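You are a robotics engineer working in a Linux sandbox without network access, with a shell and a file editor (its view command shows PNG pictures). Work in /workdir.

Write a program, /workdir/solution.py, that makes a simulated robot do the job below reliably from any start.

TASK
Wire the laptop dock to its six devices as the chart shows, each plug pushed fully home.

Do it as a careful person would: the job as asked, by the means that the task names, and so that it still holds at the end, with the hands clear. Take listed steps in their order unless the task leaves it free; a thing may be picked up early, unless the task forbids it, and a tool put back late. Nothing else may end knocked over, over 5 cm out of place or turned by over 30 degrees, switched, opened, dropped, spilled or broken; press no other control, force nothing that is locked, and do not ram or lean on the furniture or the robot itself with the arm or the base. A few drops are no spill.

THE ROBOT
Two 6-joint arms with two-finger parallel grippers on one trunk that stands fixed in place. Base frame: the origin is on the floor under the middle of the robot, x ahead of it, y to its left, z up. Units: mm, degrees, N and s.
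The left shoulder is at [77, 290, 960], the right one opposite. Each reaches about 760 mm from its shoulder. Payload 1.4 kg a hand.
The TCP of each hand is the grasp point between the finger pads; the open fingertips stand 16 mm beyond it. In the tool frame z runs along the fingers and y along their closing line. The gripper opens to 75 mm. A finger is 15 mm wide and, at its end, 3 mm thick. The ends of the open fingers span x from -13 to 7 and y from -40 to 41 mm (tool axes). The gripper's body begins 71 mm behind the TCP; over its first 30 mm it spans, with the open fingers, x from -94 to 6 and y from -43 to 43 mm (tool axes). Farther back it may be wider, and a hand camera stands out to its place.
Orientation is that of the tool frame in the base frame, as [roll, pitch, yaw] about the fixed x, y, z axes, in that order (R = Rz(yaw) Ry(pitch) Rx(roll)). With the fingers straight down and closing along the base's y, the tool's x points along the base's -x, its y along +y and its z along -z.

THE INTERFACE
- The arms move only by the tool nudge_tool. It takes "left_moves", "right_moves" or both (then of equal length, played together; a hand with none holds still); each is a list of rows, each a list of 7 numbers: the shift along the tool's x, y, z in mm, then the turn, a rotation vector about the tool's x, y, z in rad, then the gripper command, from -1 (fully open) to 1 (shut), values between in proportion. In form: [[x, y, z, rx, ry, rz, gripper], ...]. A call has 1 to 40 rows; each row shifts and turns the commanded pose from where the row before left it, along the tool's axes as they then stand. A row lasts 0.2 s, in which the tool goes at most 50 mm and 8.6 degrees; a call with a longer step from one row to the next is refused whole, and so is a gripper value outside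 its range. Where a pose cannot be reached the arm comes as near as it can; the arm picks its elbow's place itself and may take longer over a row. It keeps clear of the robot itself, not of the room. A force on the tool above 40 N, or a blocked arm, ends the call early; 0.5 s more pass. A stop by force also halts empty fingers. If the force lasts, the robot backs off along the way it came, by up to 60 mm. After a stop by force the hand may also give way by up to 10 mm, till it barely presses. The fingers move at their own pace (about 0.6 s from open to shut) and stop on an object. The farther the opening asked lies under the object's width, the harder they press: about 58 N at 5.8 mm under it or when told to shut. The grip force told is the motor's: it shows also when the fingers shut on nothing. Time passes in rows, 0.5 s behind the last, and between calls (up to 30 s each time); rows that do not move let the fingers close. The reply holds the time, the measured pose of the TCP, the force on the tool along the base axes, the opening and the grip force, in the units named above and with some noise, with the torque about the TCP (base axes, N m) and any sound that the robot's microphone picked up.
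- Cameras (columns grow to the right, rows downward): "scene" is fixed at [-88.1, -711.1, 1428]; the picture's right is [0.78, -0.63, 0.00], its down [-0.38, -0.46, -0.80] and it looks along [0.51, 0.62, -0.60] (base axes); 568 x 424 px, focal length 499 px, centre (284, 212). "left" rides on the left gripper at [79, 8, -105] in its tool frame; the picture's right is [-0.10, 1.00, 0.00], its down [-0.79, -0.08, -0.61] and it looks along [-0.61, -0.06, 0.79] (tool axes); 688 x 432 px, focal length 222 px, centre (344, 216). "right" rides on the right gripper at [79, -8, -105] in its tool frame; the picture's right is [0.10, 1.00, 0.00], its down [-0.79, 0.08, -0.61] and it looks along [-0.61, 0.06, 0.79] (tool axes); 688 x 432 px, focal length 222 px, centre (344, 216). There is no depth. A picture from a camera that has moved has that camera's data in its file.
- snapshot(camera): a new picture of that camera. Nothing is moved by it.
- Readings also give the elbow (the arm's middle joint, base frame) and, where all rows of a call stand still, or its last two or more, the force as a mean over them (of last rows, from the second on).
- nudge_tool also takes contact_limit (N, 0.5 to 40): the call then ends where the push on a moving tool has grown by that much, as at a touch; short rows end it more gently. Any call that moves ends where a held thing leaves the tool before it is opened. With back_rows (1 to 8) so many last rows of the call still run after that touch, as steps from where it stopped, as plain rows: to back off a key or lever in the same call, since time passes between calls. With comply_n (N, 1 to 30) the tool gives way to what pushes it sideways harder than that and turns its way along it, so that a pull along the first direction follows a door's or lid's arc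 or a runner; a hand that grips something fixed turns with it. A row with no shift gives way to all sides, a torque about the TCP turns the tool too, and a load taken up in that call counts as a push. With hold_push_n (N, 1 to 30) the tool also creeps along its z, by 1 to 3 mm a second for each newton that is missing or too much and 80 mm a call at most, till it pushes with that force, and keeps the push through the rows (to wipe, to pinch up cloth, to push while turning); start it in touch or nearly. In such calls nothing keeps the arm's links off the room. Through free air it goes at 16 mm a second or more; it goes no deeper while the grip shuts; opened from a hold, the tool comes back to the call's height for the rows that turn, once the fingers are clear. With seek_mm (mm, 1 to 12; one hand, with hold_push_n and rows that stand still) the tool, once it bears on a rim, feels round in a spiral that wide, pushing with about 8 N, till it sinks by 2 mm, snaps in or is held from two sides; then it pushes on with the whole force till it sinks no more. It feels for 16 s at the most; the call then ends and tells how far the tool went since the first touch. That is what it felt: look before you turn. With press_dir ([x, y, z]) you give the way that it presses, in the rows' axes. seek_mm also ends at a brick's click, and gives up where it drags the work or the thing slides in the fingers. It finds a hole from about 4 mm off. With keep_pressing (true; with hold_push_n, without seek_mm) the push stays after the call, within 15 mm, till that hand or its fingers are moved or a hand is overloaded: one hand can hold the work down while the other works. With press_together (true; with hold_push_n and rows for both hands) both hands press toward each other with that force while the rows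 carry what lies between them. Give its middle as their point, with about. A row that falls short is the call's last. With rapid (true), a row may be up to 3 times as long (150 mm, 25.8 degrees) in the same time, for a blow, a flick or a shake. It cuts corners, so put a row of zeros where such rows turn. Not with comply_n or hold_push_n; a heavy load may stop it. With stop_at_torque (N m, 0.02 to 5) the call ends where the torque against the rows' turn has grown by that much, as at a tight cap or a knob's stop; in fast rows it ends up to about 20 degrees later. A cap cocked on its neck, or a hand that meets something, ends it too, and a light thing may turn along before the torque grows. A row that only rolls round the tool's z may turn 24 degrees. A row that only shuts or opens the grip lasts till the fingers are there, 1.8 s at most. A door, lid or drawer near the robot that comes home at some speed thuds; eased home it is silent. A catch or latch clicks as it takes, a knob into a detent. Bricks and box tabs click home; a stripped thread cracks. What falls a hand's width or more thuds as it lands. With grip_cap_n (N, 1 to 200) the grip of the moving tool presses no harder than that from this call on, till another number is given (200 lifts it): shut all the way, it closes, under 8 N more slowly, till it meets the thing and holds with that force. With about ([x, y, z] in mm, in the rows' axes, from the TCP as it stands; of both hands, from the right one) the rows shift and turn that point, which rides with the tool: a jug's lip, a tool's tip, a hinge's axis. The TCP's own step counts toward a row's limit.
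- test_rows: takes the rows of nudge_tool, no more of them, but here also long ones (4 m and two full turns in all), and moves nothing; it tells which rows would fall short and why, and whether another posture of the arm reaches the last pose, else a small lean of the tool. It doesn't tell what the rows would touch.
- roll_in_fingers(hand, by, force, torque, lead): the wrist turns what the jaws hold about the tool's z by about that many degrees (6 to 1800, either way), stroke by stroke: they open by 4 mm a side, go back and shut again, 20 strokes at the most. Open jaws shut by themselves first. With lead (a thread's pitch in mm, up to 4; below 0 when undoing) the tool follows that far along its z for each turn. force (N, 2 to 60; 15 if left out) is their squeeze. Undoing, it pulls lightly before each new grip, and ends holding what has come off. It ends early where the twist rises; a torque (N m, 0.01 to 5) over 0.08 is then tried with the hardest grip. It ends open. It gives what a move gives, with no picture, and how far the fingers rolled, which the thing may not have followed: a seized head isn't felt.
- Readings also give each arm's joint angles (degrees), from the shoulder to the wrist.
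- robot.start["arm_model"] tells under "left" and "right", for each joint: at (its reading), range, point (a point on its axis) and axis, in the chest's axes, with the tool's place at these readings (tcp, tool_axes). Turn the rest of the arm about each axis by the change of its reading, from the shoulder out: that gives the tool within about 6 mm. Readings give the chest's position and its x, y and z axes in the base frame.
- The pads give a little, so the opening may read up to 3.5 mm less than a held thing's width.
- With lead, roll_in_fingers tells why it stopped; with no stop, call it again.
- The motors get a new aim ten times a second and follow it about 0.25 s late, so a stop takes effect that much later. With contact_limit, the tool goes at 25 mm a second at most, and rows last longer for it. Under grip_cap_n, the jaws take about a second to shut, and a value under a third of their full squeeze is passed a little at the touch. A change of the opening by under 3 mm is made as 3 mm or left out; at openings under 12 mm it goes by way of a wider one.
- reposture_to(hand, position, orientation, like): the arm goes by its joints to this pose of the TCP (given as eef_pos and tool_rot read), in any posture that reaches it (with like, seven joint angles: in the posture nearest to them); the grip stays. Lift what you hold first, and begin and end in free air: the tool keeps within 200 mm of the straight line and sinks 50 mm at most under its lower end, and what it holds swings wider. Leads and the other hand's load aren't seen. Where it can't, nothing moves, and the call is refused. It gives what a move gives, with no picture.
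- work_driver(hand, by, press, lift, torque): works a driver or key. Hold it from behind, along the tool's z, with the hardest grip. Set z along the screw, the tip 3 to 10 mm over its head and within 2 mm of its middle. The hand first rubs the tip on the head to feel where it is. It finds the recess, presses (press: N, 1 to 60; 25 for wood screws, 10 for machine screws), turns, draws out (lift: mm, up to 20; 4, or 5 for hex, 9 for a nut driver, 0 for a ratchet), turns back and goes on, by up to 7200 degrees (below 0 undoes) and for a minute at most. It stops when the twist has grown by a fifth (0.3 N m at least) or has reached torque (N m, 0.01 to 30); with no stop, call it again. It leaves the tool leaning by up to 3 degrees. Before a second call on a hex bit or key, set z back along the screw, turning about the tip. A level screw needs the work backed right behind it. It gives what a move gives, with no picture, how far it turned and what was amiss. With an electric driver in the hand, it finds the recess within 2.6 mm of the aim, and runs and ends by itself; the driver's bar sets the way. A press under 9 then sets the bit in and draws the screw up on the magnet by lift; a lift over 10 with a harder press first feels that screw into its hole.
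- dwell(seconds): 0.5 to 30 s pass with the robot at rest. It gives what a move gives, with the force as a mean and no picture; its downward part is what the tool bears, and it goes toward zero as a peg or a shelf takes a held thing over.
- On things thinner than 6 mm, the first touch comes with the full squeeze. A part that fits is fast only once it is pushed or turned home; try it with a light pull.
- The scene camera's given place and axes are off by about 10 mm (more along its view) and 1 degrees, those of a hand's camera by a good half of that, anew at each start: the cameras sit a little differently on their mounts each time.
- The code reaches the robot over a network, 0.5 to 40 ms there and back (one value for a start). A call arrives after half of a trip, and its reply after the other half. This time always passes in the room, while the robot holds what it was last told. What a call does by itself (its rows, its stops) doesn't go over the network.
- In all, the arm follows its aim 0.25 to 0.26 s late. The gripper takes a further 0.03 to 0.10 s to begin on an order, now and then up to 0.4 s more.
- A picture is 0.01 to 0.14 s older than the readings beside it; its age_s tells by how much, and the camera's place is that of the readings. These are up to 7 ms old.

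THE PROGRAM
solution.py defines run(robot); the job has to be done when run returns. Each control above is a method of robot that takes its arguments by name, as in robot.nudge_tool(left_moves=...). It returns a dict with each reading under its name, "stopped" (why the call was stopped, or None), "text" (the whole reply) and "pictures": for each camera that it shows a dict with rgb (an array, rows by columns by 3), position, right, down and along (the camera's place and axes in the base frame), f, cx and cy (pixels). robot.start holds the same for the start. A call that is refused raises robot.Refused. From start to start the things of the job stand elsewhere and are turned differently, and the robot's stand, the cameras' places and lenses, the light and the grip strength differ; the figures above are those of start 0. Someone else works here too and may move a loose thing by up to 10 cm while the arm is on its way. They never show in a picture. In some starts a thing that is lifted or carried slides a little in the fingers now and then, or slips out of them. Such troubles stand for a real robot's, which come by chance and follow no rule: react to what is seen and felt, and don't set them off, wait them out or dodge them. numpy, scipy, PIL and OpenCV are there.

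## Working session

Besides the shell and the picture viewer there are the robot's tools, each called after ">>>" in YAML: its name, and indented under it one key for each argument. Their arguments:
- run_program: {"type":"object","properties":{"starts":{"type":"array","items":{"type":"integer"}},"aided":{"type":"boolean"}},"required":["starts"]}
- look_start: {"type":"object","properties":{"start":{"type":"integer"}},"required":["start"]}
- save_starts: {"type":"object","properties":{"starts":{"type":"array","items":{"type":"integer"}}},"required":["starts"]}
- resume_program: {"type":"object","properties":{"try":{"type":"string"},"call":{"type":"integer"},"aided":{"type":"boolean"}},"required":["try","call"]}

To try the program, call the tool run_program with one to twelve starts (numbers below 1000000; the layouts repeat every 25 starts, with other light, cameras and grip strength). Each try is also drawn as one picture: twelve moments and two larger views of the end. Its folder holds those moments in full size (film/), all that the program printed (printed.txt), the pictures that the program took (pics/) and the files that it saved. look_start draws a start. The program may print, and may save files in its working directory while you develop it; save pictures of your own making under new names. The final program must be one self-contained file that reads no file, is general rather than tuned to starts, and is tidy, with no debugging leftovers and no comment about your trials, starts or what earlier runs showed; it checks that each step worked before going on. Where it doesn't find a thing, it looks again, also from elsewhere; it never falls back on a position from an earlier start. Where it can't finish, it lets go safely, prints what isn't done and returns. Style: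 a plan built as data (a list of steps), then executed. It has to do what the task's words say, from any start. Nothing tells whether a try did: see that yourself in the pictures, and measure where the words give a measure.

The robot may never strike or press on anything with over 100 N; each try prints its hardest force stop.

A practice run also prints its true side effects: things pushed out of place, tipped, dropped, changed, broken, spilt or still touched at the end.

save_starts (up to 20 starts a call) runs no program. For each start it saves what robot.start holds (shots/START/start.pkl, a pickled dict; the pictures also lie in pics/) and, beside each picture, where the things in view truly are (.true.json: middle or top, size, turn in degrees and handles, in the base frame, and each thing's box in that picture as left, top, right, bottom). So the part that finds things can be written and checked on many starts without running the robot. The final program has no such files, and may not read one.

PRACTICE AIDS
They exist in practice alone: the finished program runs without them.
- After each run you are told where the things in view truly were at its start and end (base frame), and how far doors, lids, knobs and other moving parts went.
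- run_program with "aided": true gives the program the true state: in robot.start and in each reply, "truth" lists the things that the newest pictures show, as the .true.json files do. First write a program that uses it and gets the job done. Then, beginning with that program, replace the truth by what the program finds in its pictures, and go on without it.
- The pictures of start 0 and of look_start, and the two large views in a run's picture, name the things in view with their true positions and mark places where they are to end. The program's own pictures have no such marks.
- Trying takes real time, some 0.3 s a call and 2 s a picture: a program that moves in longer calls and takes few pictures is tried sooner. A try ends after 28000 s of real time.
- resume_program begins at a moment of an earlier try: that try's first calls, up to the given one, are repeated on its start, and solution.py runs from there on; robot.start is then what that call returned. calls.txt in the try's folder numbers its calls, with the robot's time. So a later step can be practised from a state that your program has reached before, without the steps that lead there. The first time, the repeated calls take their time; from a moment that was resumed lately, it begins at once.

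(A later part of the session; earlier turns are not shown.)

```bash
cd /workdir && cat src/b_wires.py && cat src/c_arm.py
```

```text
# ---------------------------------------------------------------------------------------------- the leads

Step = namedtuple("Step", "colour end")
BENDING, WAVES = 7e4, 0.15  # a cable's stiffness over its drag on the table, and the kink that it keeps, in radians


class Wire(namedtuple("Wire", "colour ends tied course under foreseen")):
    """A lead as it was seen, or as it is foreseen to lie (in one case or many). From its first plug to its last:
    their sockets, whether they are in them, the joints of its course, and which of these lie under another lead."""

    def starting_at(self, end):
        if end == self.ends[0]:
            return self
        return self._replace(ends=self.ends[::-1], tied=self.tied[::-1], course=self.course[..., ::-1], under=self.under[::-1])

    def loose_ends(self):
        return [self.starting_at(end) for end, tied in zip(self.ends, self.tied) if not tied]

    @property
    def head(self):
        """The first plug's place and direction."""
        return self.course[..., 0], np.exp(1j * np.angle(self.course[..., 0] - self.course[..., 3]))

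    @property
    def socket(self):
        return 1j * socket_y(self.colour, self.ends[0])

    def gaps(self, points):
        """How far the points lie from the lead; where it hangs in the air it needs more room."""
        length, width, _ = LEADS[self.colour].body
        along, course = LINK * np.arange(-1, LINKS + 2), self.course
        first, last = (np.interp(along, (length, length + LINK), (width / 2, 2.3))
                       + tied * np.interp(along, (HANGING - 30, HANGING + 30), (10, 0)) for tied in self.tied)
        noses = 2 * course[..., [0, -1]] - course[..., [1, -2]]
        spine = np.concatenate([noses[..., :1], course, noses[..., 1:]], -1)
        return (abs(points[..., None] - spine[..., None, :]) - np.maximum(first, last[::-1])).min(-1)

    def crowds(self, colour, front, ahead, doubt=4):
        """From 0 to 1, how much the lead is in the way of fingers that take such a plug here."""
        length, width, _ = LEADS[colour].body
        axis = front[..., None] + ahead[..., None] * (LEADS[colour].nose, 0, -8, -16, -length, -length - 8)
        room = (self.gaps(axis) - (0, width / 2 - 3, width / 2, width / 2, width / 2, width / 2 - 2)).min(-1)
        return np.clip(0.5 + (5 - room) / (2 * doubt), 0, 1)

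    def hindered_by(self, other):
        """How much another lead is in the way of taking the first plug to its socket: it lies on it or by it, or it
        would be caught in the bight behind it."""
        crossed = (other.gaps(self.course[..., 4:17]) < 4) & (self.under[4:17] | other.foreseen)
        barred = other.gaps(np.linspace(self.course[..., 0], self.socket - 45, 30, axis=-1)).min(-1) < 4
        crowded = other.crowds(self.colour, *self.head, 18 if self.foreseen or other.foreseen else 4)
        return np.maximum(crowded, 0.8 * (crossed.any(-1) & barred))

    def drags(self, other):
        """Whether the last plug would be drawn through under another lead, and might take it along."""
        passed = abs(self.course - self.socket) > CABLE
        return ((other.gaps(self.course) < 4) & (self.under | other.foreseen) & passed).any(-1)

    def hinders(self, others):
        return sum(end.hindered_by(self) for other in others for end in other.loose_ends())

    def led(self, held, tracks):
        """The lead after its joints numbered held were led along each of the tracks (track, moment, joint).
        It is taken for a wavy, springy chain that rubs on the table."""
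        count, fixed = LINKS + 1, slice(LINKS + 1 - 4 * self.tied[1], None)
        drag, moves = np.ones(count), np.zeros((len(tracks), count), complex)
        drag[held] = drag[fixed] = 1e4
        kinks = np.diff(np.eye(LINKS), axis=0)
        springs = np.pad(BENDING * kinks.T * np.r_[[30] * 3, np.ones(count - 8), [30] * 3] @ kinks, (2, 0))
        waves = np.r_[0, np.cumsum(np.clip(kinks @ np.unwrap(np.angle(np.diff(self.course))), -WAVES, WAVES))]
        courses = np.tile(self.course, (len(tracks), 1))
        for places in tracks.transpose(1, 0, 2):
            links = np.diff(courses)
            moves[:, held], moves[:, fixed] = places - courses[:, held], (self.course - courses)[:, fixed]
            slopes = np.dstack([np.broadcast_to((1, 1j), (*courses.shape, 2)), 1j * np.tri(count, LINKS, -1) * links[:, None]])
            weighted = slopes.conj().transpose(0, 2, 1) * drag
            pull = (weighted @ moves[..., None]).real - springs[:, 2:] @ (np.unwrap(np.angle(links)) - waves)[..., None]
            step = np.linalg.solve((weighted @ slopes).real + springs, pull)[..., 0]
            courses = np.cumsum(np.c_[courses[:, 0] + step[:, :2] @ (1, 1j), links * np.exp(1j * step[:, 2:])], axis=1)
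        return self._replace(course=courses, foreseen=True)

    def plugged(self, others, allowed=lambda stop: True):
        """The lead after its first plug was carried home, and the stop (x, y, heading) on the way. On a long way that
        is the one which lays the cable least in the way of other plugs."""
        front, ahead = self.head
        start, y = np.array([front.real, front.imag, np.angle(ahead, deg=True)]), self.socket.imag
        stops = [0.35 * start + 0.65 * np.array([-65, y, 0])]
        if (y - front.imag) * ahead.imag > 100:
            stops += filter(allowed, (np.r_[x, stops[0][1:]] for x in (-110, -135, -160, -185)))
        routes = np.array([[start, stop, (-65, y, 0), (0, y, 0)] for stop in stops])
        counts = (abs(np.diff(routes, axis=1)).max((0, 2)) / 15).astype(int) + 1
        poses = np.hstack([np.linspace(routes[:, i], routes[:, i + 1], n + 1, axis=1)[:, 1:] for i, n in enumerate(counts)])
        tracks = (poses[..., :2] @ (1, 1j))[..., None] - turn(poses[..., 2:]) * abs(self.course[[0, 3]] - front)
        after = self.led([0, 3], tracks)._replace(tied=(True, self.tied[1]))
        costs = after.hinders(others) + 0.03 * np.arange(len(stops))
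        best = np.argmin(costs + sum(end.hindered_by(other) for end in after.loose_ends() for other in others))
        return after._replace(course=after.course[best]), stops[best]


def best_order(steps, wires, delays):
    """The steps in the order in which the leads are least in each other's way, the given order breaking ties.
    delays: how much each step should be put off."""
    @cache
    def foreseen(colour, done):
        if not done:
            return wires[colour]
        return foreseen(colour, done[:-1]).starting_at(done[-1]).plugged([w for c, w in wires.items() if c != colour])[0]

    @cache
    def cost(step, done, colour, its_done):
        wire = foreseen(step.colour, done).starting_at(step.end)
        if colour != step.colour:
            return wire.hindered_by(foreseen(colour, its_done)) + 0.5 * wire.drags(foreseen(colour, its_done))
        front, ahead = wire.head
        doubling_back = 0 if wire.tied[1] else ((front - wire.socket) / ahead).real
        return (max(0, doubling_back - 120) / 120) ** 2

    @cache
    def best_from(state):
        done, options = dict(state), []
        left = [step for step in steps if step.end not in done[step.colour]]
        for step in left:
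            own = done[step.colour]
            later, order = best_from(tuple({**done, step.colour: own + (step.end,)}.items()))
            now = sum(cost(step, own, *other) for other in state) + len(left) * (delays[step] + 0.002 * steps.index(step))
            options.append((now + later, [step] + order))
        return min(options, default=(0, []))

    return best_from(tuple((colour, ()) for colour in wires))[1]
# ---------------------------------------------------------------------------------------------- the arms

JOINTS = [0, 1, 3, 4, 5, 6]
FRICTION = np.array([0.25, 0.8, 0.6, 0.4, 0.45, 0.3])  # how far each joint trails its aim
SHAKE = FRICTION * (1, 1, -1, 1, 1, 1)
STIFFNESS = np.array([80, 80, 80, 10, 10, 10.0])  # N m a radian
MOST_BIAS = np.array([0.8, 0.8, 0.8, 2.5, 2.5, 2.5])  # how far a cable's pull may bend each joint
FULL_OPENING, SAFE_HEIGHT = 75.0, 110.0
SHOULDER, UPPER_ARM, FOREARM, ELBOW_KINK, WRIST_LINK = (20.0, 40.9), 264.0, 252.2, 13.8, 73.9
WRIST = np.array([-44.0, 0, -166.4, 1])  # in the tool's frame
# The spread of an arm's errors: joint zeros, place of the base, seat of the camera, sag of three joints.
ERROR_SPREAD = spread(1, 1, 1.5, 3.5, 2.5, 2.5, 15, 15, 15, 1, 1, 1, 0.4, 0.4, 0.4, 0.6, 0.4, 0.4)
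BOARD_GUESS, BOARD_SPREAD = (540, -40, 740), (60, 80, 5)  # x, y and heading of a board within the arms' reach


class Stuck(Exception):
    """A step didn't work."""


class Arm:
    """An arm and its camera. It learns how far it lies off its readings from each picture that shows the board."""

    def __init__(self, robot, side):
        self.robot, self.side, self.sign = robot, side, 1 if side == "left" else -1
        model = robot.start["arm_model"][side]
        chest = pose(np.array(robot.start["chest axes"]).T, robot.start["chest position"])
        self.rest, self.limits = np.array(model["at"])[JOINTS], np.array(model["range"])[JOINTS]
        self.limits = self.limits + (3.0, -3.0)
        self.limits[2, 0] = ELBOW_KINK + 3
        self.pivots = carry(chest, model["point"])[JOINTS]
        self.axes = np.array(model["axis"])[JOINTS] @ chest[:3, :3].T
        self.axes /= norm(self.axes, axis=1)[:, None]
        self.rest_tool = chest @ pose(Rotation.from_matrix(np.array(model["tool_axes"]).T).as_matrix(), model["tcp"])
        self.to_board, self.errors, self.doubt = inv(pose(at=BOARD_GUESS)), np.zeros(18), ERROR_SPREAD.copy()
        self.local, self.local_q = np.zeros(6), self.rest
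        self.sounds = []
        self.read(robot.start)
        self.aim, self.grip, self.bias = self.q.copy(), -1.0, np.zeros(6)
        picture = robot.start["pictures"][side]
        axes = Rotation.from_matrix(np.array([picture[k] for k in ("right", "down", "along")]).T).as_matrix()
        self.mount = inv(self.forward(self.q)[0]) @ pose(axes, picture["position"])

    # -- kinematics

    def forward(self, q):
        """The tool in the robot's base frame and its Jacobian, per degree."""
        T, pivots, axes = pose(), np.empty((6, 3)), np.empty((6, 3))
        for i, angle in enumerate(np.radians(q - self.rest)):
            pivots[i], axes[i] = carry(T, self.pivots[i]), T[:3, :3] @ self.axes[i]
            turn = cv2.Rodrigues(self.axes[i] * angle)[0]
            T = T @ pose(turn, self.pivots[i] - turn @ self.pivots[i])
        T = T @ self.rest_tool
        return T, np.vstack([np.radians(np.cross(axes, T[:3, 3] - pivots).T), axes.T])

    def model(self, q, errors):
        """The tool in the board's frame for these readings, and its Jacobian in that frame."""
        T, J = self.forward(q)
        lever = (J[2] - np.radians(120) * np.cross(J[3:].T, T[:3, 2])[:, 2]) / np.radians(400)
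        T, J = self.forward(q + errors[:6] + lever * np.r_[0, errors[15:], 0, 0])
        turn = self.to_board[:3, :3]
        return self.to_board @ shifted(T, errors[6:9]) @ twist(errors[9:15]), np.vstack([turn @ J[:3], turn @ J[3:]])

    def placing(self, q):
        """As the model, but near the posture of the last picture with what that picture showed besides."""
        T, J = self.model(q, self.errors)
        return T @ twist(self.local * np.clip(2 - abs(q - self.local_q).max() / 10, 0, 1)), J

    def solve(self, goal, q):
        """The readings that bring the tool to the goal, or as near as the joints allow, its place before its turn."""
        weights = np.diag([3.0, 3, 3, 1, 1, 1])
        for _ in range(25):
            T, J = self.placing(q)
            miss = np.r_[goal[:3, 3] - T[:3, 3], untwist(goal @ inv(T))[3:]]
            step = lsq_linear(np.vstack([weights @ J, 0.05 * np.eye(6)]), np.r_[weights @ miss, np.zeros(6)],
                              self.limits.T - q, method="bvls").x
            q = q + step / max(1, abs(step).max() / 15)
            if abs(step).max() < 0.01:
                break
        return q

    def posture(self, goals):
        """The rough readings for one goal or many, with the elbow up; beyond its reach the arm is straight."""
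        T = inv(self.to_board) @ goals
        wrist = (T @ WRIST)[..., :3] - self.pivots[0] - self.errors[6:9]
        bearing = np.arctan2(wrist[..., 1], wrist[..., 0])
        cos, sin = np.cos(bearing)[..., None], np.sin(bearing)[..., None]
        outward, across = cos * T[..., 0, :3] + sin * T[..., 1, :3], cos * T[..., 1, :3] - sin * T[..., 0, :3]
        pitch = np.arctan2(outward[..., 2], T[..., 2, 2]) % (2 * np.pi)
        out = norm(wrist[..., :2], axis=-1) - SHOULDER[0] - WRIST_LINK * np.sin(pitch)
        up = wrist[..., 2] - SHOULDER[1] - WRIST_LINK * np.cos(pitch)
        elbow = np.arccos(np.clip((out ** 2 + up ** 2 - UPPER_ARM ** 2 - FOREARM ** 2) / (2 * UPPER_ARM * FOREARM), -1, 1))
        shoulder = np.arctan2(out, up) - np.arctan2(FOREARM * np.sin(elbow), UPPER_ARM + FOREARM * np.cos(elbow))
        angles = [-self.sign * bearing, shoulder, elbow, pitch - shoulder - elbow, self.sign * np.arcsin(across[..., 2]),
                  self.sign * np.arctan2(-across[..., 0], across[..., 1])]
        return np.degrees(np.stack(angles, -1)) + (0, 0, ELBOW_KINK, -ELBOW_KINK, 90, 0) - self.errors[:6]

    def reaches(self, goals, elbow=25):
        """Whether the tool gets to each goal with the elbow bent this much, and clear of the trunk and the other arm."""
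        q, T = self.posture(goals), inv(self.to_board) @ goals
        camera, wrist = T @ self.mount[:, 3], T @ WRIST
        return (((q > self.limits[:, 0] + 6) & (q < self.limits[:, 1] - 6)).all(-1) & (q[..., 2] > elbow)
                & (camera[..., 0] > 170) & (self.sign * wrist[..., 1] > -200))

    @property
    def tool(self):
        return self.placing(self.q)[0]

    def read(self, reply):
        rough = np.array(reply[self.side + "_joint angles"])[JOINTS]
        turn = Rotation.from_euler("xyz", reply[self.side + "_tool_rot"], degrees=True).as_matrix()
        T, J = self.forward(rough)
        miss = np.r_[reply[self.side + "_eef_pos"] - T[:3, 3], untwist(pose(turn) @ inv(T))[3:]]
        weighted = J.T / np.array([0.1, 0.1, 0.1, 0.05, 0.05, 0.05]) ** 2
        self.q = rough + np.linalg.solve(weighted @ J + np.eye(6) / 0.06 ** 2, weighted @ miss)
        self.opening = reply[self.side + "_gripper_width"]
        self.force = self.to_board[:3, :3] @ reply[self.side + "_ft_force"]
        self.reply = reply
        self.listen(reply)

    def listen(self, reply):
        self.sounds += [line for line in reply["text"].splitlines() if line.startswith("heard")]

    def heard(self, sound):
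        """Whether this sound came since it was last asked for."""
        before, self.sounds = self.sounds, [line for line in self.sounds if sound not in line]
        return before != self.sounds

    # -- motion

    def set_opening(self, opening):
        self.grip = float(np.clip(1 - 2 * opening / FULL_OPENING, -1, 1))

    def take_stock(self):
        """Makes the pose that the arm has its aim. Rows only add to the aim, so it has to be known exactly."""
        read = {key: [float(v) for v in self.reply["%s_%s" % (self.side, key)]] for key in ("eef_pos", "tool_rot", "joint angles")}
        self.aim = self.q.copy()
        with suppress(self.robot.Refused):
            self.read(self.robot.reposture_to(hand=self.side, position=read["eef_pos"], orientation=read["tool_rot"],
                                              like=read["joint angles"]))

    def rows(self, before, aim, rapid):
        """The rows from one joint aim to the next, each with the aim that it ends at."""
        step = untwist(inv(self.forward(before)[0]) @ self.forward(aim)[0])
        if max(norm(step[:3]) / 49, norm(step[3:]) / 8.4) < (3 if rapid else 1):
            return [([*map(float, step[:3]), *map(float, np.radians(step[3:])), self.grip], aim)]
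        return self.rows(before, (before + aim) / 2, rapid) + self.rows((before + aim) / 2, aim, rapid)

    def play(self, aims, rapid=False):
        """Runs through joint aims, one a row. Returns why it stopped early, or None."""
        steps = [step for pair in zip([self.aim] + aims, aims) for step in self.rows(*pair, rapid)]
        for first in range(0, len(steps), 40):
            rows, aims = zip(*steps[first:first + 40])
            try:
                self.read(self.robot.nudge_tool(**{self.side + "_moves": list(rows)}, rapid=rapid))
            except self.robot.Refused as refusal:
                return str(refusal)
            self.aim, stopped = aims[-1], self.reply["stopped"]
            if stopped:
                self.read(self.robot.dwell(seconds=0.8))
                self.take_stock()
                return stopped
        return None

    def route(self, goals, speed):
        """Joint readings along straight lines through the goals."""
        route, here = [self.q], self.tool
        for goal in goals:
            headings = np.array([heading_of(T @ hand((0, 0, 0))) for T in (here, goal)])
            start, end = (placed((0, 0, 0), -h) @ pose(T[:3, :3]) for h, T in zip(headings, (here, goal)))
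            shift, swing, nod = goal[:3, 3] - here[:3, 3], headings[1] - headings[0], untwist(inv(start) @ end)
            count = int(max(norm(shift) / speed, np.hypot(swing, norm(nod)) / 7)) + 1
            for part in np.arange(1, count + 1) / count:
                between = placed(here[:3, 3] + part * shift, headings[0] + part * swing) @ start @ twist(part * nod)
                route.append(self.solve(between, route[-1]))
            here = goal
        return route[1:]

    def move(self, *goals, speed=30, shake=False, settle=False):
        """Moves through the goals and returns how far each joint then trails. A slight shake, on the way or dying
        away at the end, frees the joints of friction."""
        route = self.route(goals, speed)
        ahead = FRICTION * np.clip(np.diff([self.q] + route, axis=0) / 0.3, -1, 1)
        offsets = [0.3 * a + SHAKE * (-1) ** i for i, a in enumerate(ahead)] if shake else list(0.7 * ahead)
        if settle:
            offsets[-1:] = [SHAKE * size * (-1) ** i for i, size in enumerate(np.linspace(1.9, 0.7, 7))]
        if shake or settle:
            offsets.append(0)
        route += route[-1:] * (len(offsets) - len(route))
        stopped = self.play([q + self.bias + offset for q, offset in zip(route, offsets)])
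        if stopped:
            raise Stuck(stopped)
        return route[-1] - self.q

    def hover(self, goal, speed=15, within=2.5):
        """Comes to rest this near the goal, in free air."""
        for _ in range(3):
            miss = self.move(goal, speed=speed, settle=True)
            self.bias = np.clip(self.bias + miss - 0.6 * np.clip(miss, -0.3, 0.3), -MOST_BIAS, MOST_BIAS)
            log("hover", self.tool[:3, 3] - goal[:3, 3], self.bias)
            if norm(self.tool[:3, 3] - goal[:3, 3]) < within:
                break

    def rise(self):
        """Lifts the hand off the table; where something is above it, it draws away from the board first."""
        self.bias = np.zeros(6)
        for back in (0, 30, 60):
            if self.tool[2, 3] < 60:
                with suppress(Stuck):
                    self.move(*(shifted(self.tool, (-back, 0, up)) for up in (0, 75 - self.tool[2, 3])), speed=20)

    def travel(self, goal, opening=None):
        """Goes to the goal at a safe height."""
        self.rise()
        if opening is not None:
            self.set_opening(opening)
        over = [shifted(T, (min(0, -90 - T[0, 3]) if T[2, 3] < 90 else 0, 0, max(0, SAFE_HEIGHT - T[2, 3])))
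                for T in (self.tool, goal)]
        self.move(*over, goal, speed=42)

    def bend(self, q, force, at):
        """How far the aims must lie beyond these readings to exert a force at a point (both in the board's frame)."""
        T, J = self.placing(q)
        moment = np.cross(at - T[:3, 3], force)
        return np.degrees((np.degrees(J[:3]).T @ force + J[3:].T @ moment) / 1000 / STIFFNESS)

    def open_to(self, opening):
        self.set_opening(opening)
        self.play([self.aim])

    # -- sight

    def snapshot(self):
        reply = self.robot.snapshot(camera=self.side)
        self.listen(reply)
        view = View(reply["pictures"][self.side], self.mount, self.opening)
        view.camera = self.tool @ self.mount
        return view

    def calibrate(self, view):
        """Finds how the camera sits on the hand from the outline of the open fingers."""
        to_camera, edges = inv(self.mount), finger_edges(view.opening)
        cov = spread(6, 4, 6, 0.4, 0.4, 0.4)
        start, _ = view.search_outline(to_camera, edges, cov, tries=600, rounds=12)
        fit = view.fit(to_camera, edges, cov, start, (4, 3, 2, 1.5))
        if fit.share < 0.6:
            return False
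        self.mount = inv(to_camera @ twist(fit.twist))
        return True

    def locate(self, view, least=0.62):
        """Finds the camera's pose from the board in its picture, and learns the arm's errors from that."""
        camera = self.model(self.q, self.errors)[0] @ self.mount
        slopes = np.array([untwist(inv(self.model(self.q, self.errors + 0.01 * unit)[0] @ self.mount) @ camera)
                           for unit in np.eye(18)]).T / 0.01
        cov = slopes @ self.doubt @ slopes.T + spread(0.8, 0.8, 0.8, 0.25, 0.25, 0.25)
        to_camera, lost = inv(camera), np.trace(cov[:3, :3]) > 30 ** 2
        fit = view.fit_board(to_camera, cov, untwist(inv(view.camera) @ camera), (4, 3, 2, 1.5))
        for seed in range(6 if lost else 2):
            if fit.share > 0.8 or not (lost or fit.count):
                break
            start, _ = view.search_board(to_camera, 2 * cov + spread(2, 2, 2, 0.6, 0.6, 0.6), 3 if lost else 1.5,
                                         tries=600 if lost else 200, rounds=22 if lost else 10, seed=seed)
            fit = max(fit, view.fit_board(to_camera, cov, start, (6, 4, 3, 2, 1.5)), key=lambda f: f.count * f.share)
        view.fit_of_board = fit
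        if fit.share < least or fit.count < 25:
            return False
        view.camera, view.located = camera @ inv(twist(fit.twist)), True
        gain = self.doubt @ slopes.T @ inv(cov)
        self.errors = self.errors + gain @ fit.twist
        self.doubt = self.doubt - gain @ (cov - fit.cov) @ gain.T + 2e-4 * ERROR_SPREAD
        self.local = untwist(inv(self.model(self.q, self.errors)[0]) @ view.camera @ inv(self.mount))
        self.local_q = self.q
        return True

    def look(self):
        view = self.snapshot()
        self.locate(view)
        return view

    def forget(self):
        self.errors, self.doubt, self.local = np.zeros(18), ERROR_SPREAD.copy(), np.zeros(6)

    def find_board(self, view):
        """Finds the board anywhere before the robot and makes it the arm's frame."""
        self.forget()
        self.doubt[[6, 7, 0], [6, 7, 0]] += np.square(BOARD_SPREAD)
        if not self.locate(view, least=0.8):
            return False
        seen, read = view.camera @ inv(self.mount), self.forward(self.q)[0]
        self.to_board = placed((0, 0, -BOARD_GUESS[2]), wrap(heading_of(seen) - heading_of(read)))
        self.to_board[:2, 3] = (seen[:3, 3] - carry(self.to_board, read[:3, 3]))[:2]
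        self.forget()
        self.doubt[[6, 7, 0], [6, 7, 0]] *= 3
        return self.locate(view, least=0.8)
```

```bash
cd /workdir && cat src/b_view.py
```

```text
# ---------------------------------------------------------------------------------------------- pictures

Fit = namedtuple("Fit", "twist cov share count")


def search(score, cov, tries=200, rounds=8, seed=0):
    """The twist with the best score under a prior of this covariance (cross-entropy method)."""
    rng = np.random.default_rng(seed)
    mean, root, info = np.zeros(6), np.linalg.cholesky(cov), inv(cov)
    for _ in range(rounds):
        twists = mean + rng.standard_normal((tries, 6)) @ root.T
        twists[0] = mean
        scores = score(twists)
        best = twists[np.argsort(0.002 * ((twists @ info) * twists).sum(1) - scores)[:tries // 8]]
        root = np.linalg.cholesky(0.9 * (best - mean).T @ (best - mean) / len(best) + 0.15 * root @ root.T)
        mean = best.mean(0)
    return mean, scores.max()


def hues(colours):
    root = np.sqrt(colours)
    return np.stack([root.mean(-1), 1.5 * (root[..., 0] - root[..., 1]), 1.5 * (root[..., 2] - root[..., 1])], -1)


class View:
    """A picture of a hand's camera. mount is the camera in the tool's frame, camera the same in the board's."""

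    def __init__(self, picture, mount, opening):
        self.image = cv2.GaussianBlur(np.asarray(picture["rgb"], np.float32), (0, 0), 0.6)
        self.image *= 120 / np.percentile(self.image[::4, ::4, 1], 70)
        self.f, self.centre = picture["f"], np.array([picture["cx"], picture["cy"]]) - 0.5
        self.mount, self.opening, self.camera, self.located = mount, opening, None, False
        self.hidden = np.ones(self.image.shape[:2], np.uint8)
        self.hidden[3:-3, 3:-3] = 0
        self.hide(inv(mount), grid((26, -94), (-52, 52), (-56, -100)))
        finger = np.array([(6, -0.7, 17.5), (-9, -0.7, 17), (6, 4, 17.5), (-9, 4, 17), (-72, 0, -55), (-72, 20, -55),
                           (14, -0.7, -55), (14, 30, -55), (6, 35, -66)]) + (0, opening / 2, 0)
        for side in (1, -1):
            self.hide(inv(mount), finger * (1, side, 1))

    def pixels(self, points):
        return points[..., :2] / np.maximum(points[..., 2:], 1) * self.f + self.centre

    def hide(self, T, corners):
        hull = cv2.convexHull(np.rint(self.pixels(carry(T, corners))).astype(np.int32))
        cv2.fillConvexPoly(self.hidden, hull, 1)

    def free(self, pixels):
        x, y = np.moveaxis(np.clip(pixels + 0.5, 0, np.array(self.hidden.shape[::-1]) - 1).astype(int), -1, 0)
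        return self.hidden[y, x] == 0

    def sample(self, pixels, image=None):
        flat = pixels.reshape(-1, pixels.shape[-2], 2).astype(np.float32)
        values = cv2.remap(self.image if image is None else image, flat[..., 0], flat[..., 1], cv2.INTER_LINEAR,
                           borderMode=cv2.BORDER_REPLICATE)
        return values.reshape(*pixels.shape[:-1], -1)

    def project(self, T, edges):
        """The edges' pixels, their directions there and the normals that point away from their tone."""
        at = self.pixels(carry(T, edges.points))
        along = self.pixels(carry(T, edges.points + 0.2 * edges.tangents)) - at
        along /= norm(along, axis=1)[:, None] + 1e-9
        return at, along, along[:, ::-1] * (-1, 1)

    def measure(self, T, edges, reach):
        """For each edge point: its normal, where along it the picture has that edge, and how clearly."""
        at, along, normal = self.project(T, edges)
        steps = np.arange(-reach - 1, reach + 1.01, 0.5)
        across = at[:, None] + normal[:, None] * steps[:, None]
        profile = sum(self.sample(across + k * along[:, None]) for k in (-1, 0, 1)) / 3
        slope, steps = ((profile[:, :-2] - profile[:, 2:]) * edges.tones[:, None]).sum(2), steps[1:-1]
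        inner = slope[:, 1:-1]
        peaks = (inner >= slope[:, 2:]) & (inner > slope[:, :-2]) & (inner > 0)
        scores = peaks * np.sqrt(abs(inner)) * np.exp(-(steps[1:-1] / reach) ** 2)
        rows, best = np.arange(len(at)), scores.argmax(1) + 1
        a, b, c = (slope[rows, best + k] for k in (-1, 0, 1))
        found = scores.max(1) > 0
        offset = found * (steps[best] + 0.25 * (a - c) / np.minimum(a - 2 * b + c, -1e-6))
        return normal, (normal * at).sum(1) + offset, found * np.clip((b - 2) / 8, 0, 1)

    def fit(self, T, edges, cov, start=np.zeros(6), reaches=(3, 2, 1.5)):
        """The twist that lays edges, given in the frame T (in the camera's), on those of the picture."""
        v, info = np.array(start, float), inv(cov)
        for reach in reaches:
            normal, target, clear = self.measure(T @ twist(v), edges, reach)
            for _ in range(4):
                trials = v + 0.01 * np.eye(7, 6, -1)
                misses = (self.pixels(carry_many(T, trials, edges.points)) * normal).sum(2) - target
                miss, slopes = misses[0], (misses[1:] - misses[0]) / 0.01
                weighted = slopes * (2 * clear * edges.weights / (1 + (miss / (0.3 * reach)) ** 2) ** 2)
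                cov = inv(weighted @ slopes.T + info)
                v -= cov @ (weighted @ miss + info @ v)
        hits = edges.weights * (clear > 0.2) * (abs(miss) < 0.8)
        return Fit(v, cov, hits.sum() / edges.weights.sum(), hits.sum())

    def search_outline(self, T, edges, cov, **effort):
        """A coarse twist for an outline of one tone."""
        normal = self.project(T, edges)[2]
        image = cv2.GaussianBlur(self.image @ np.float32(edges.tones[0]), (0, 0), 1.0)

        def score(twists):
            at = self.pixels(carry_many(T, twists, edges.points))
            return np.tanh((self.sample(at - 2 * normal, image) - self.sample(at + 2 * normal, image)) / 25).mean((1, 2))
        return search(score, cov, **effort)

    def search_board(self, to_camera, cov, blur, **effort):
        """A coarse twist of the board about the camera, from the colours of its faces."""
        points = carry(to_camera, PATCH_POINTS)
        seen = ((points[:, 2] > 30) & (abs(self.pixels(points) - self.centre) < 1.15 * self.centre).all(1)
                & ~behind_solids(PATCH_POINTS, inv(to_camera)[:3, 3]))
        if seen.sum() < 150:
            return np.zeros(6), 0.0
        keep = np.flatnonzero(seen)[::1 + seen.sum() // 600]
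        points, wanted = points[keep], hues(PATCH_COLOURS[keep])
        image = hues(cv2.GaussianBlur(self.image, (0, 0), blur)).astype(np.float32)

        def score(twists):
            at = self.pixels(carry_many(pose(), twists, points))
            free = self.free(at)[..., None]
            count = free.sum(1, keepdims=True) + 1e-6
            a, b = ((c - (c * free).sum(1, keepdims=True) / count) * free for c in (self.sample(at, image), wanted))
            likeness = (a * b).sum((1, 2)) / np.sqrt((a * a).sum((1, 2)) * (b * b).sum((1, 2)) + 1e-6)
            return likeness * np.minimum(1, count.ravel() / (0.4 * len(points)))
        return search(score, cov, **effort)

    def fit_board(self, to_camera, cov, start=np.zeros(6), reaches=(3, 2, 1.5)):
        """The exact twist of the board about the camera."""
        now = twist(start) @ to_camera
        eye, points = inv(now)[:3, 3], carry(now, BOARD_EDGES.points)
        facing = ((eye - BOARD_EDGES.points) * BOARD_FACES).sum(1) / norm(points, axis=1)
        seen = ((points[:, 2] > 30) & (facing > 0.12) & self.free(self.pixels(points))
                & ~behind_solids(BOARD_EDGES.points, eye))
        if seen.sum() < 60:
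            return Fit(start, cov, 0.0, 0.0)
        size = np.clip(self.f / norm(points, axis=1) * np.sqrt(abs(facing)), 0, 1)
        edges = BOARD_EDGES._replace(weights=BOARD_EDGES.weights * size).only(seen).carried(to_camera)
        return self.fit(pose(), edges, cov, start, reaches)

    def plug_outline(self, T, colour, rear=False):
        """The visible outline of a plug's body, or of its rear alone, at the pose T (in the camera's frame)."""
        lead = LEADS[colour]
        length, tint = lead.body[0], np.array(lead.tint)
        tone = contrast(tint, 0.85 * tint.mean() * (np.ptp(tint) > 0.3))
        corners = prism(-length, -length * rear, section(*lead.body[1:], lead.radius))
        ring = corners[cv2.convexHull(self.pixels(carry(T, corners)).astype(np.float32), returnPoints=False)[::-1, 0]]
        edges = Edges.join([Edges.line(a, b, tone, 1.2, min(1.0, norm(b - a) / 1.2))
                            for a, b in zip(ring, np.roll(ring, -1, 0))])
        at = self.pixels(carry(T, edges.points))
        boot = cv2.convexHull(self.pixels(carry(T, prism(-length - 25, -length, section(7, 7, 3.5)))).astype(np.float32))
        off_boot = np.array([cv2.pointPolygonTest(boot, (float(x), float(y)), True) < -1.5 for x, y in at])
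        return edges.only(off_boot & (self.free(at) | rear))

    def fit_plug(self, T, colour, cov, rear=False):
        """The twist of a plug that is expected at the pose T, within this covariance."""
        fit = Fit(np.zeros(6), cov, 0.0, 0.0)
        for count in range(3):
            edges = self.plug_outline(T @ twist(fit.twist), colour, rear)
            if len(edges.points) < 4:
                return fit._replace(share=0.0)
            if count:
                fit = self.fit(T, edges, cov, fit.twist)
            else:
                fit = fit._replace(twist=self.search_outline(T, edges, cov, tries=400, rounds=12)[0])
        return fit


class TableMap:
    """The table before the board as seen from above, a pixel a millimetre: where each lead's colour shows."""

    XS, YS = -np.arange(TABLE_DEPTH), np.arange(-TABLE_HALF_WIDTH, TABLE_HALF_WIDTH)

    def __init__(self, views, seated):
        points, shape = grid(self.XS, self.YS, [6]), (len(self.XS), len(self.YS))
        total, weights = 0, 1e-9
        for view in views:
            seen = carry(inv(view.camera), points).reshape(*shape, 3)
            pixels = view.pixels(seen)
            free = (view.free(pixels) & (seen[..., 2] > 20)).astype(np.uint8)
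            weight = np.minimum(cv2.distanceTransform(free, cv2.DIST_L2, 3) / 15, 1) * (250 / norm(seen, axis=2)) ** 12
            total = total + self.tints(np.log(view.sample(pixels) + 8), free) * weight[..., None]
            weights = weights + weight
        tints, self.unseen = total / weights[..., None], np.float32(weights < 1e-6)
        self.shows = {colour: self.likeness(tints, np.array(lead.tint)) for colour, lead in LEADS.items()}
        self.shows["black"][:4] = self.shows["yellow"][:4] = 0
        for step in seated:
            self.shows["black"][:42, abs(self.YS - socket_y(*step)) < 25] *= 0.4  # the shadow of its plug
        coloured = cv2.dilate(np.max([self.shows[c] for c in LEADS if c != "black"], axis=0), np.ones((5, 5)))
        self.shows["black"] *= 1 - coloured * np.clip(2 + 2 * tints.mean(-1), 0, 1)
        self.leads = {colour: cv2.morphologyEx(shows, cv2.MORPH_TOPHAT, np.ones((15, 15))) if colour == "black" else shows
                      for colour, shows in self.shows.items()}  # without the broad shadows

    def tints(self, image, free):
        """A logarithmic picture less the bare table with its soft shadows and the board's shadow."""
        along = abs(self.YS) < PLANK[1, 1]
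        clear = along & free[:26].all(0)
        if clear.sum() > 100:
            image[:25, along] -= np.median(image[:25, clear] - image[25, clear], axis=1, keepdims=True)
        small, free = (cv2.resize(a, None, fx=0.5, fy=0.5, interpolation=cv2.INTER_AREA) for a in (image, np.float32(free)))
        table = np.median(small[free > 0], axis=0)
        for (wide, deep), leeway in (((30, 14), 0.5), ((14, 6), 0.3), ((9, 3), 0.2), ((6, 2), 0.15)):
            odd = cv2.dilate(norm(small - table, axis=2), np.ones((3, 3)))
            bare = (free / (1 + (odd / leeway) ** 4))[..., None]
            sums = cv2.GaussianBlur(np.dstack([small * bare, bare]), (0, 0), wide, sigmaY=deep)
            table = (sums[..., :3] + 0.02 * table) / (sums[..., 3:] + 0.02)
        return image - cv2.resize(table, image.shape[1::-1])

    @staticmethod
    def likeness(tints, tint):
        light = tints.mean(-1)
        chroma, wanted = tints - light[..., None], tint - tint.mean()
        strength = norm(chroma, axis=-1) + 1e-6
        if norm(wanted) > 0.2:
            amount = chroma @ wanted / (wanted @ wanted)
            match = np.minimum((amount * norm(wanted) / strength - 0.65) / 0.2, (tints.max(-1) + 0.55) / 0.3)
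        elif tint.mean() > 0:
            amount, match = light / tint.mean(), 2.5 - strength / 0.16
        else:
            amount, match = tints.max(-1) / tint.max(), 3.5 - strength / 0.16
        return (np.clip((amount - 0.2) / 0.45, 0, 1) * np.clip(match, 0, 1)).astype(np.float32)

    def at(self, image, points, beyond=0.0):
        rows, columns = (np.float32(a).reshape(-1, points.shape[-1]) for a in (-points.real, points.imag - self.YS[0]))
        return cv2.remap(image, columns, rows, cv2.INTER_LINEAR, borderValue=beyond).reshape(points.shape)

    def others(self, colour):
        return np.max([shows for c, shows in self.leads.items() if c != colour], axis=0)

    def may_show(self, colour, chance):
        """Where a lead shows, or by this chance lies under another or out of sight."""
        return np.max([self.leads[colour], chance * self.unseen, chance * self.others(colour)], axis=0)

    def covered(self, colour, course):
        """Which joints of a lead's course lie under another lead."""
        nearby = course[:, None] + np.gradient(course)[:, None] * np.linspace(-1.2, 1.2, 13)
        return (self.at(self.others(colour) - self.leads[colour], nearby) > 0.25).any(1)

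    def best_plug(self, colour, middles, headings, odds=0.0):
        """The likeliest pose of a plug near one of these places and headings, and its score."""
        lead, shows = LEADS[colour], self.shows[colour]
        length, width, height = lead.body
        across = np.linspace(-1, 1, 5)
        zones = [(mesh(np.linspace(1 - length, -1, 9), across * (width / 2 - 1)), 1.0),
                 (mesh(np.linspace(-length, 0, 9), (-width / 2 - 3.5, width / 2 + 3.5)), -0.6),
                 (mesh(-length - np.linspace(4, 12, 4), (-7.5, 7.5)), -0.25),
                 (mesh(np.linspace(2.5, 5, 2), across * (width / 2 - 1)), -0.3)]
        # The cable crosses each line behind the plug somewhere, and no line before it.
        lines = np.r_[-length - np.array([3, 9, 16, 24]), lead.nose + np.array([4, 10, 17, 25])]
        probes = np.concatenate([mesh(lines, np.linspace(-7.5, 7.5, 7))] + [zone for zone, _ in zones]) + length / 2
        weights = np.concatenate([np.full(len(zone), weight / len(zone)) for zone, weight in zones])
        # Nor does it go on round a bend, under another lead or out of sight.
        arcs = length / 2 + np.array([[5], [11], [18], [26]]) * turn(np.linspace(-80, 80, 41))
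        may_show, found = self.may_show(colour, 0.6), []
        for middle, heading, bonus in np.broadcast(middles, headings, odds):
            for shifts, swings in ((np.arange(-8, 9, 2), np.arange(-36, 37, 12)), (np.arange(-2, 2.1, 0.7), np.arange(-10, 11, 2))):
                x, y, swing = grid(shifts, shifts, swings).T
                values = self.at(shows, (middle + x + 1j * y)[:, None] + turn(heading + swing)[:, None] * probes)
                scores = values[:, 56:] @ weights + values[:, :56].reshape(-1, 8, 7).max(2) @ np.repeat([0.1, -0.14], 4)
                best = scores.argmax()
                middle, heading = middle + x[best] + 1j * y[best], heading + swing[best]
            ahead = middle + turn(heading) * arcs
            score = scores[best] - 0.5 * self.at(may_show, np.minimum(ahead.real, -1) + 1j * ahead.imag, 0.5).max(1).min()
            front = middle + turn(heading) * length / 2
            found.append((score + bonus, score, placed((front.real, front.imag, height / 2), heading)))
        return max(found, key=lambda entry: entry[0])[1:]

    def clearest_plug(self, colour, apart_from=np.inf):
        mass, peaks = cv2.GaussianBlur(self.shows[colour], (0, 0), LEADS[colour].body[1] / 2.5), []
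        for _ in range(12):
            row, column = np.unravel_index(mass.argmax(), mass.shape)
            cv2.circle(mass, (int(column), int(row)), 18, 0, -1)
            peaks.append([-row + 1j * self.YS[column]])
        return self.best_plug(colour, peaks, np.arange(0, 360, 72), -2.0 * (abs(np.array(peaks) - apart_from) < 40))

    def trace(self, colour, plug):
        """The likeliest way of the cable from a plug on, and a little beyond its end (beam search)."""
        field, bends = cv2.GaussianBlur(np.sqrt(self.may_show(colour, 0.12)), (0, 0), 1.5), np.arange(-30, 31, 5)
        front, ahead = flat_place(plug)
        paths = front + ahead * (np.array([[-1j], [0], [1j]]) - LEADS[colour].body[0])
        headings, scores = np.full(3, heading_of(plug) + 180), np.zeros(3)
        for length in np.arange(0, CABLE + 28, LINK):
            trust = np.interp(length, (20, HANGING), (0.15, 1)) if plug[2, 3] > 20 else 1  # in the air it shows out of place
            headings = headings[:, None] + bends
            links = LINK * turn(headings)
            tips = paths[:, -1:] + links
            scores = (scores[:, None] + trust * (self.at(field, tips, 0.35) + self.at(field, tips - links / 2, 0.35))
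                      - 0.001 * bends ** 2 - ((tips.real > 0) & (abs(tips.imag) < PLANK[1, 1]))).ravel()
            tips, headings, order = tips.ravel(), headings.ravel(), np.argsort(-scores)
            cells = np.round(tips / 3) + 1000 * np.round(headings / 15)
            keep = order[np.sort(np.unique(cells[order], return_index=True)[1])[:1500]]
            paths, headings, scores = np.c_[paths[keep // len(bends)], tips[keep]], headings[keep], scores[keep]
        return paths[0]

    def find_lead(self, colour, seated):
        """A lead's course from one plug's front to the other's, and these two plugs, each with its score."""
        length = LEADS[colour].body[0]
        plugs = [(np.inf, socket_pose(colour, end)) for end in seated] or [self.clearest_plug(colour)]
        path = self.trace(colour, plugs[0][1])
        if len(plugs) < 2:
            tail = np.arange(-8, 0)
            traced = self.best_plug(colour, path[tail], np.angle(path[tail - 1] - path[tail - 4], deg=True), -0.01 * (tail + 3) ** 2)
            clearest = self.clearest_plug(colour, apart_from=flat_place(plugs[0][1])[0])
            if clearest[0] > max(0.7, traced[0] + 0.2):
                plugs, path = [clearest] + plugs, self.trace(colour, clearest[1])
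            else:
                plugs.append(traced)
        (front, _), (far, beyond) = (flat_place(plug) for _, plug in plugs)
        boot = far - (length + (30 if plugs[1][0] == np.inf else 6)) * beyond
        return resampled(np.r_[front, path[:15 + abs(path[15:] - boot).argmin()], boot, far], LINKS + 1), plugs
```

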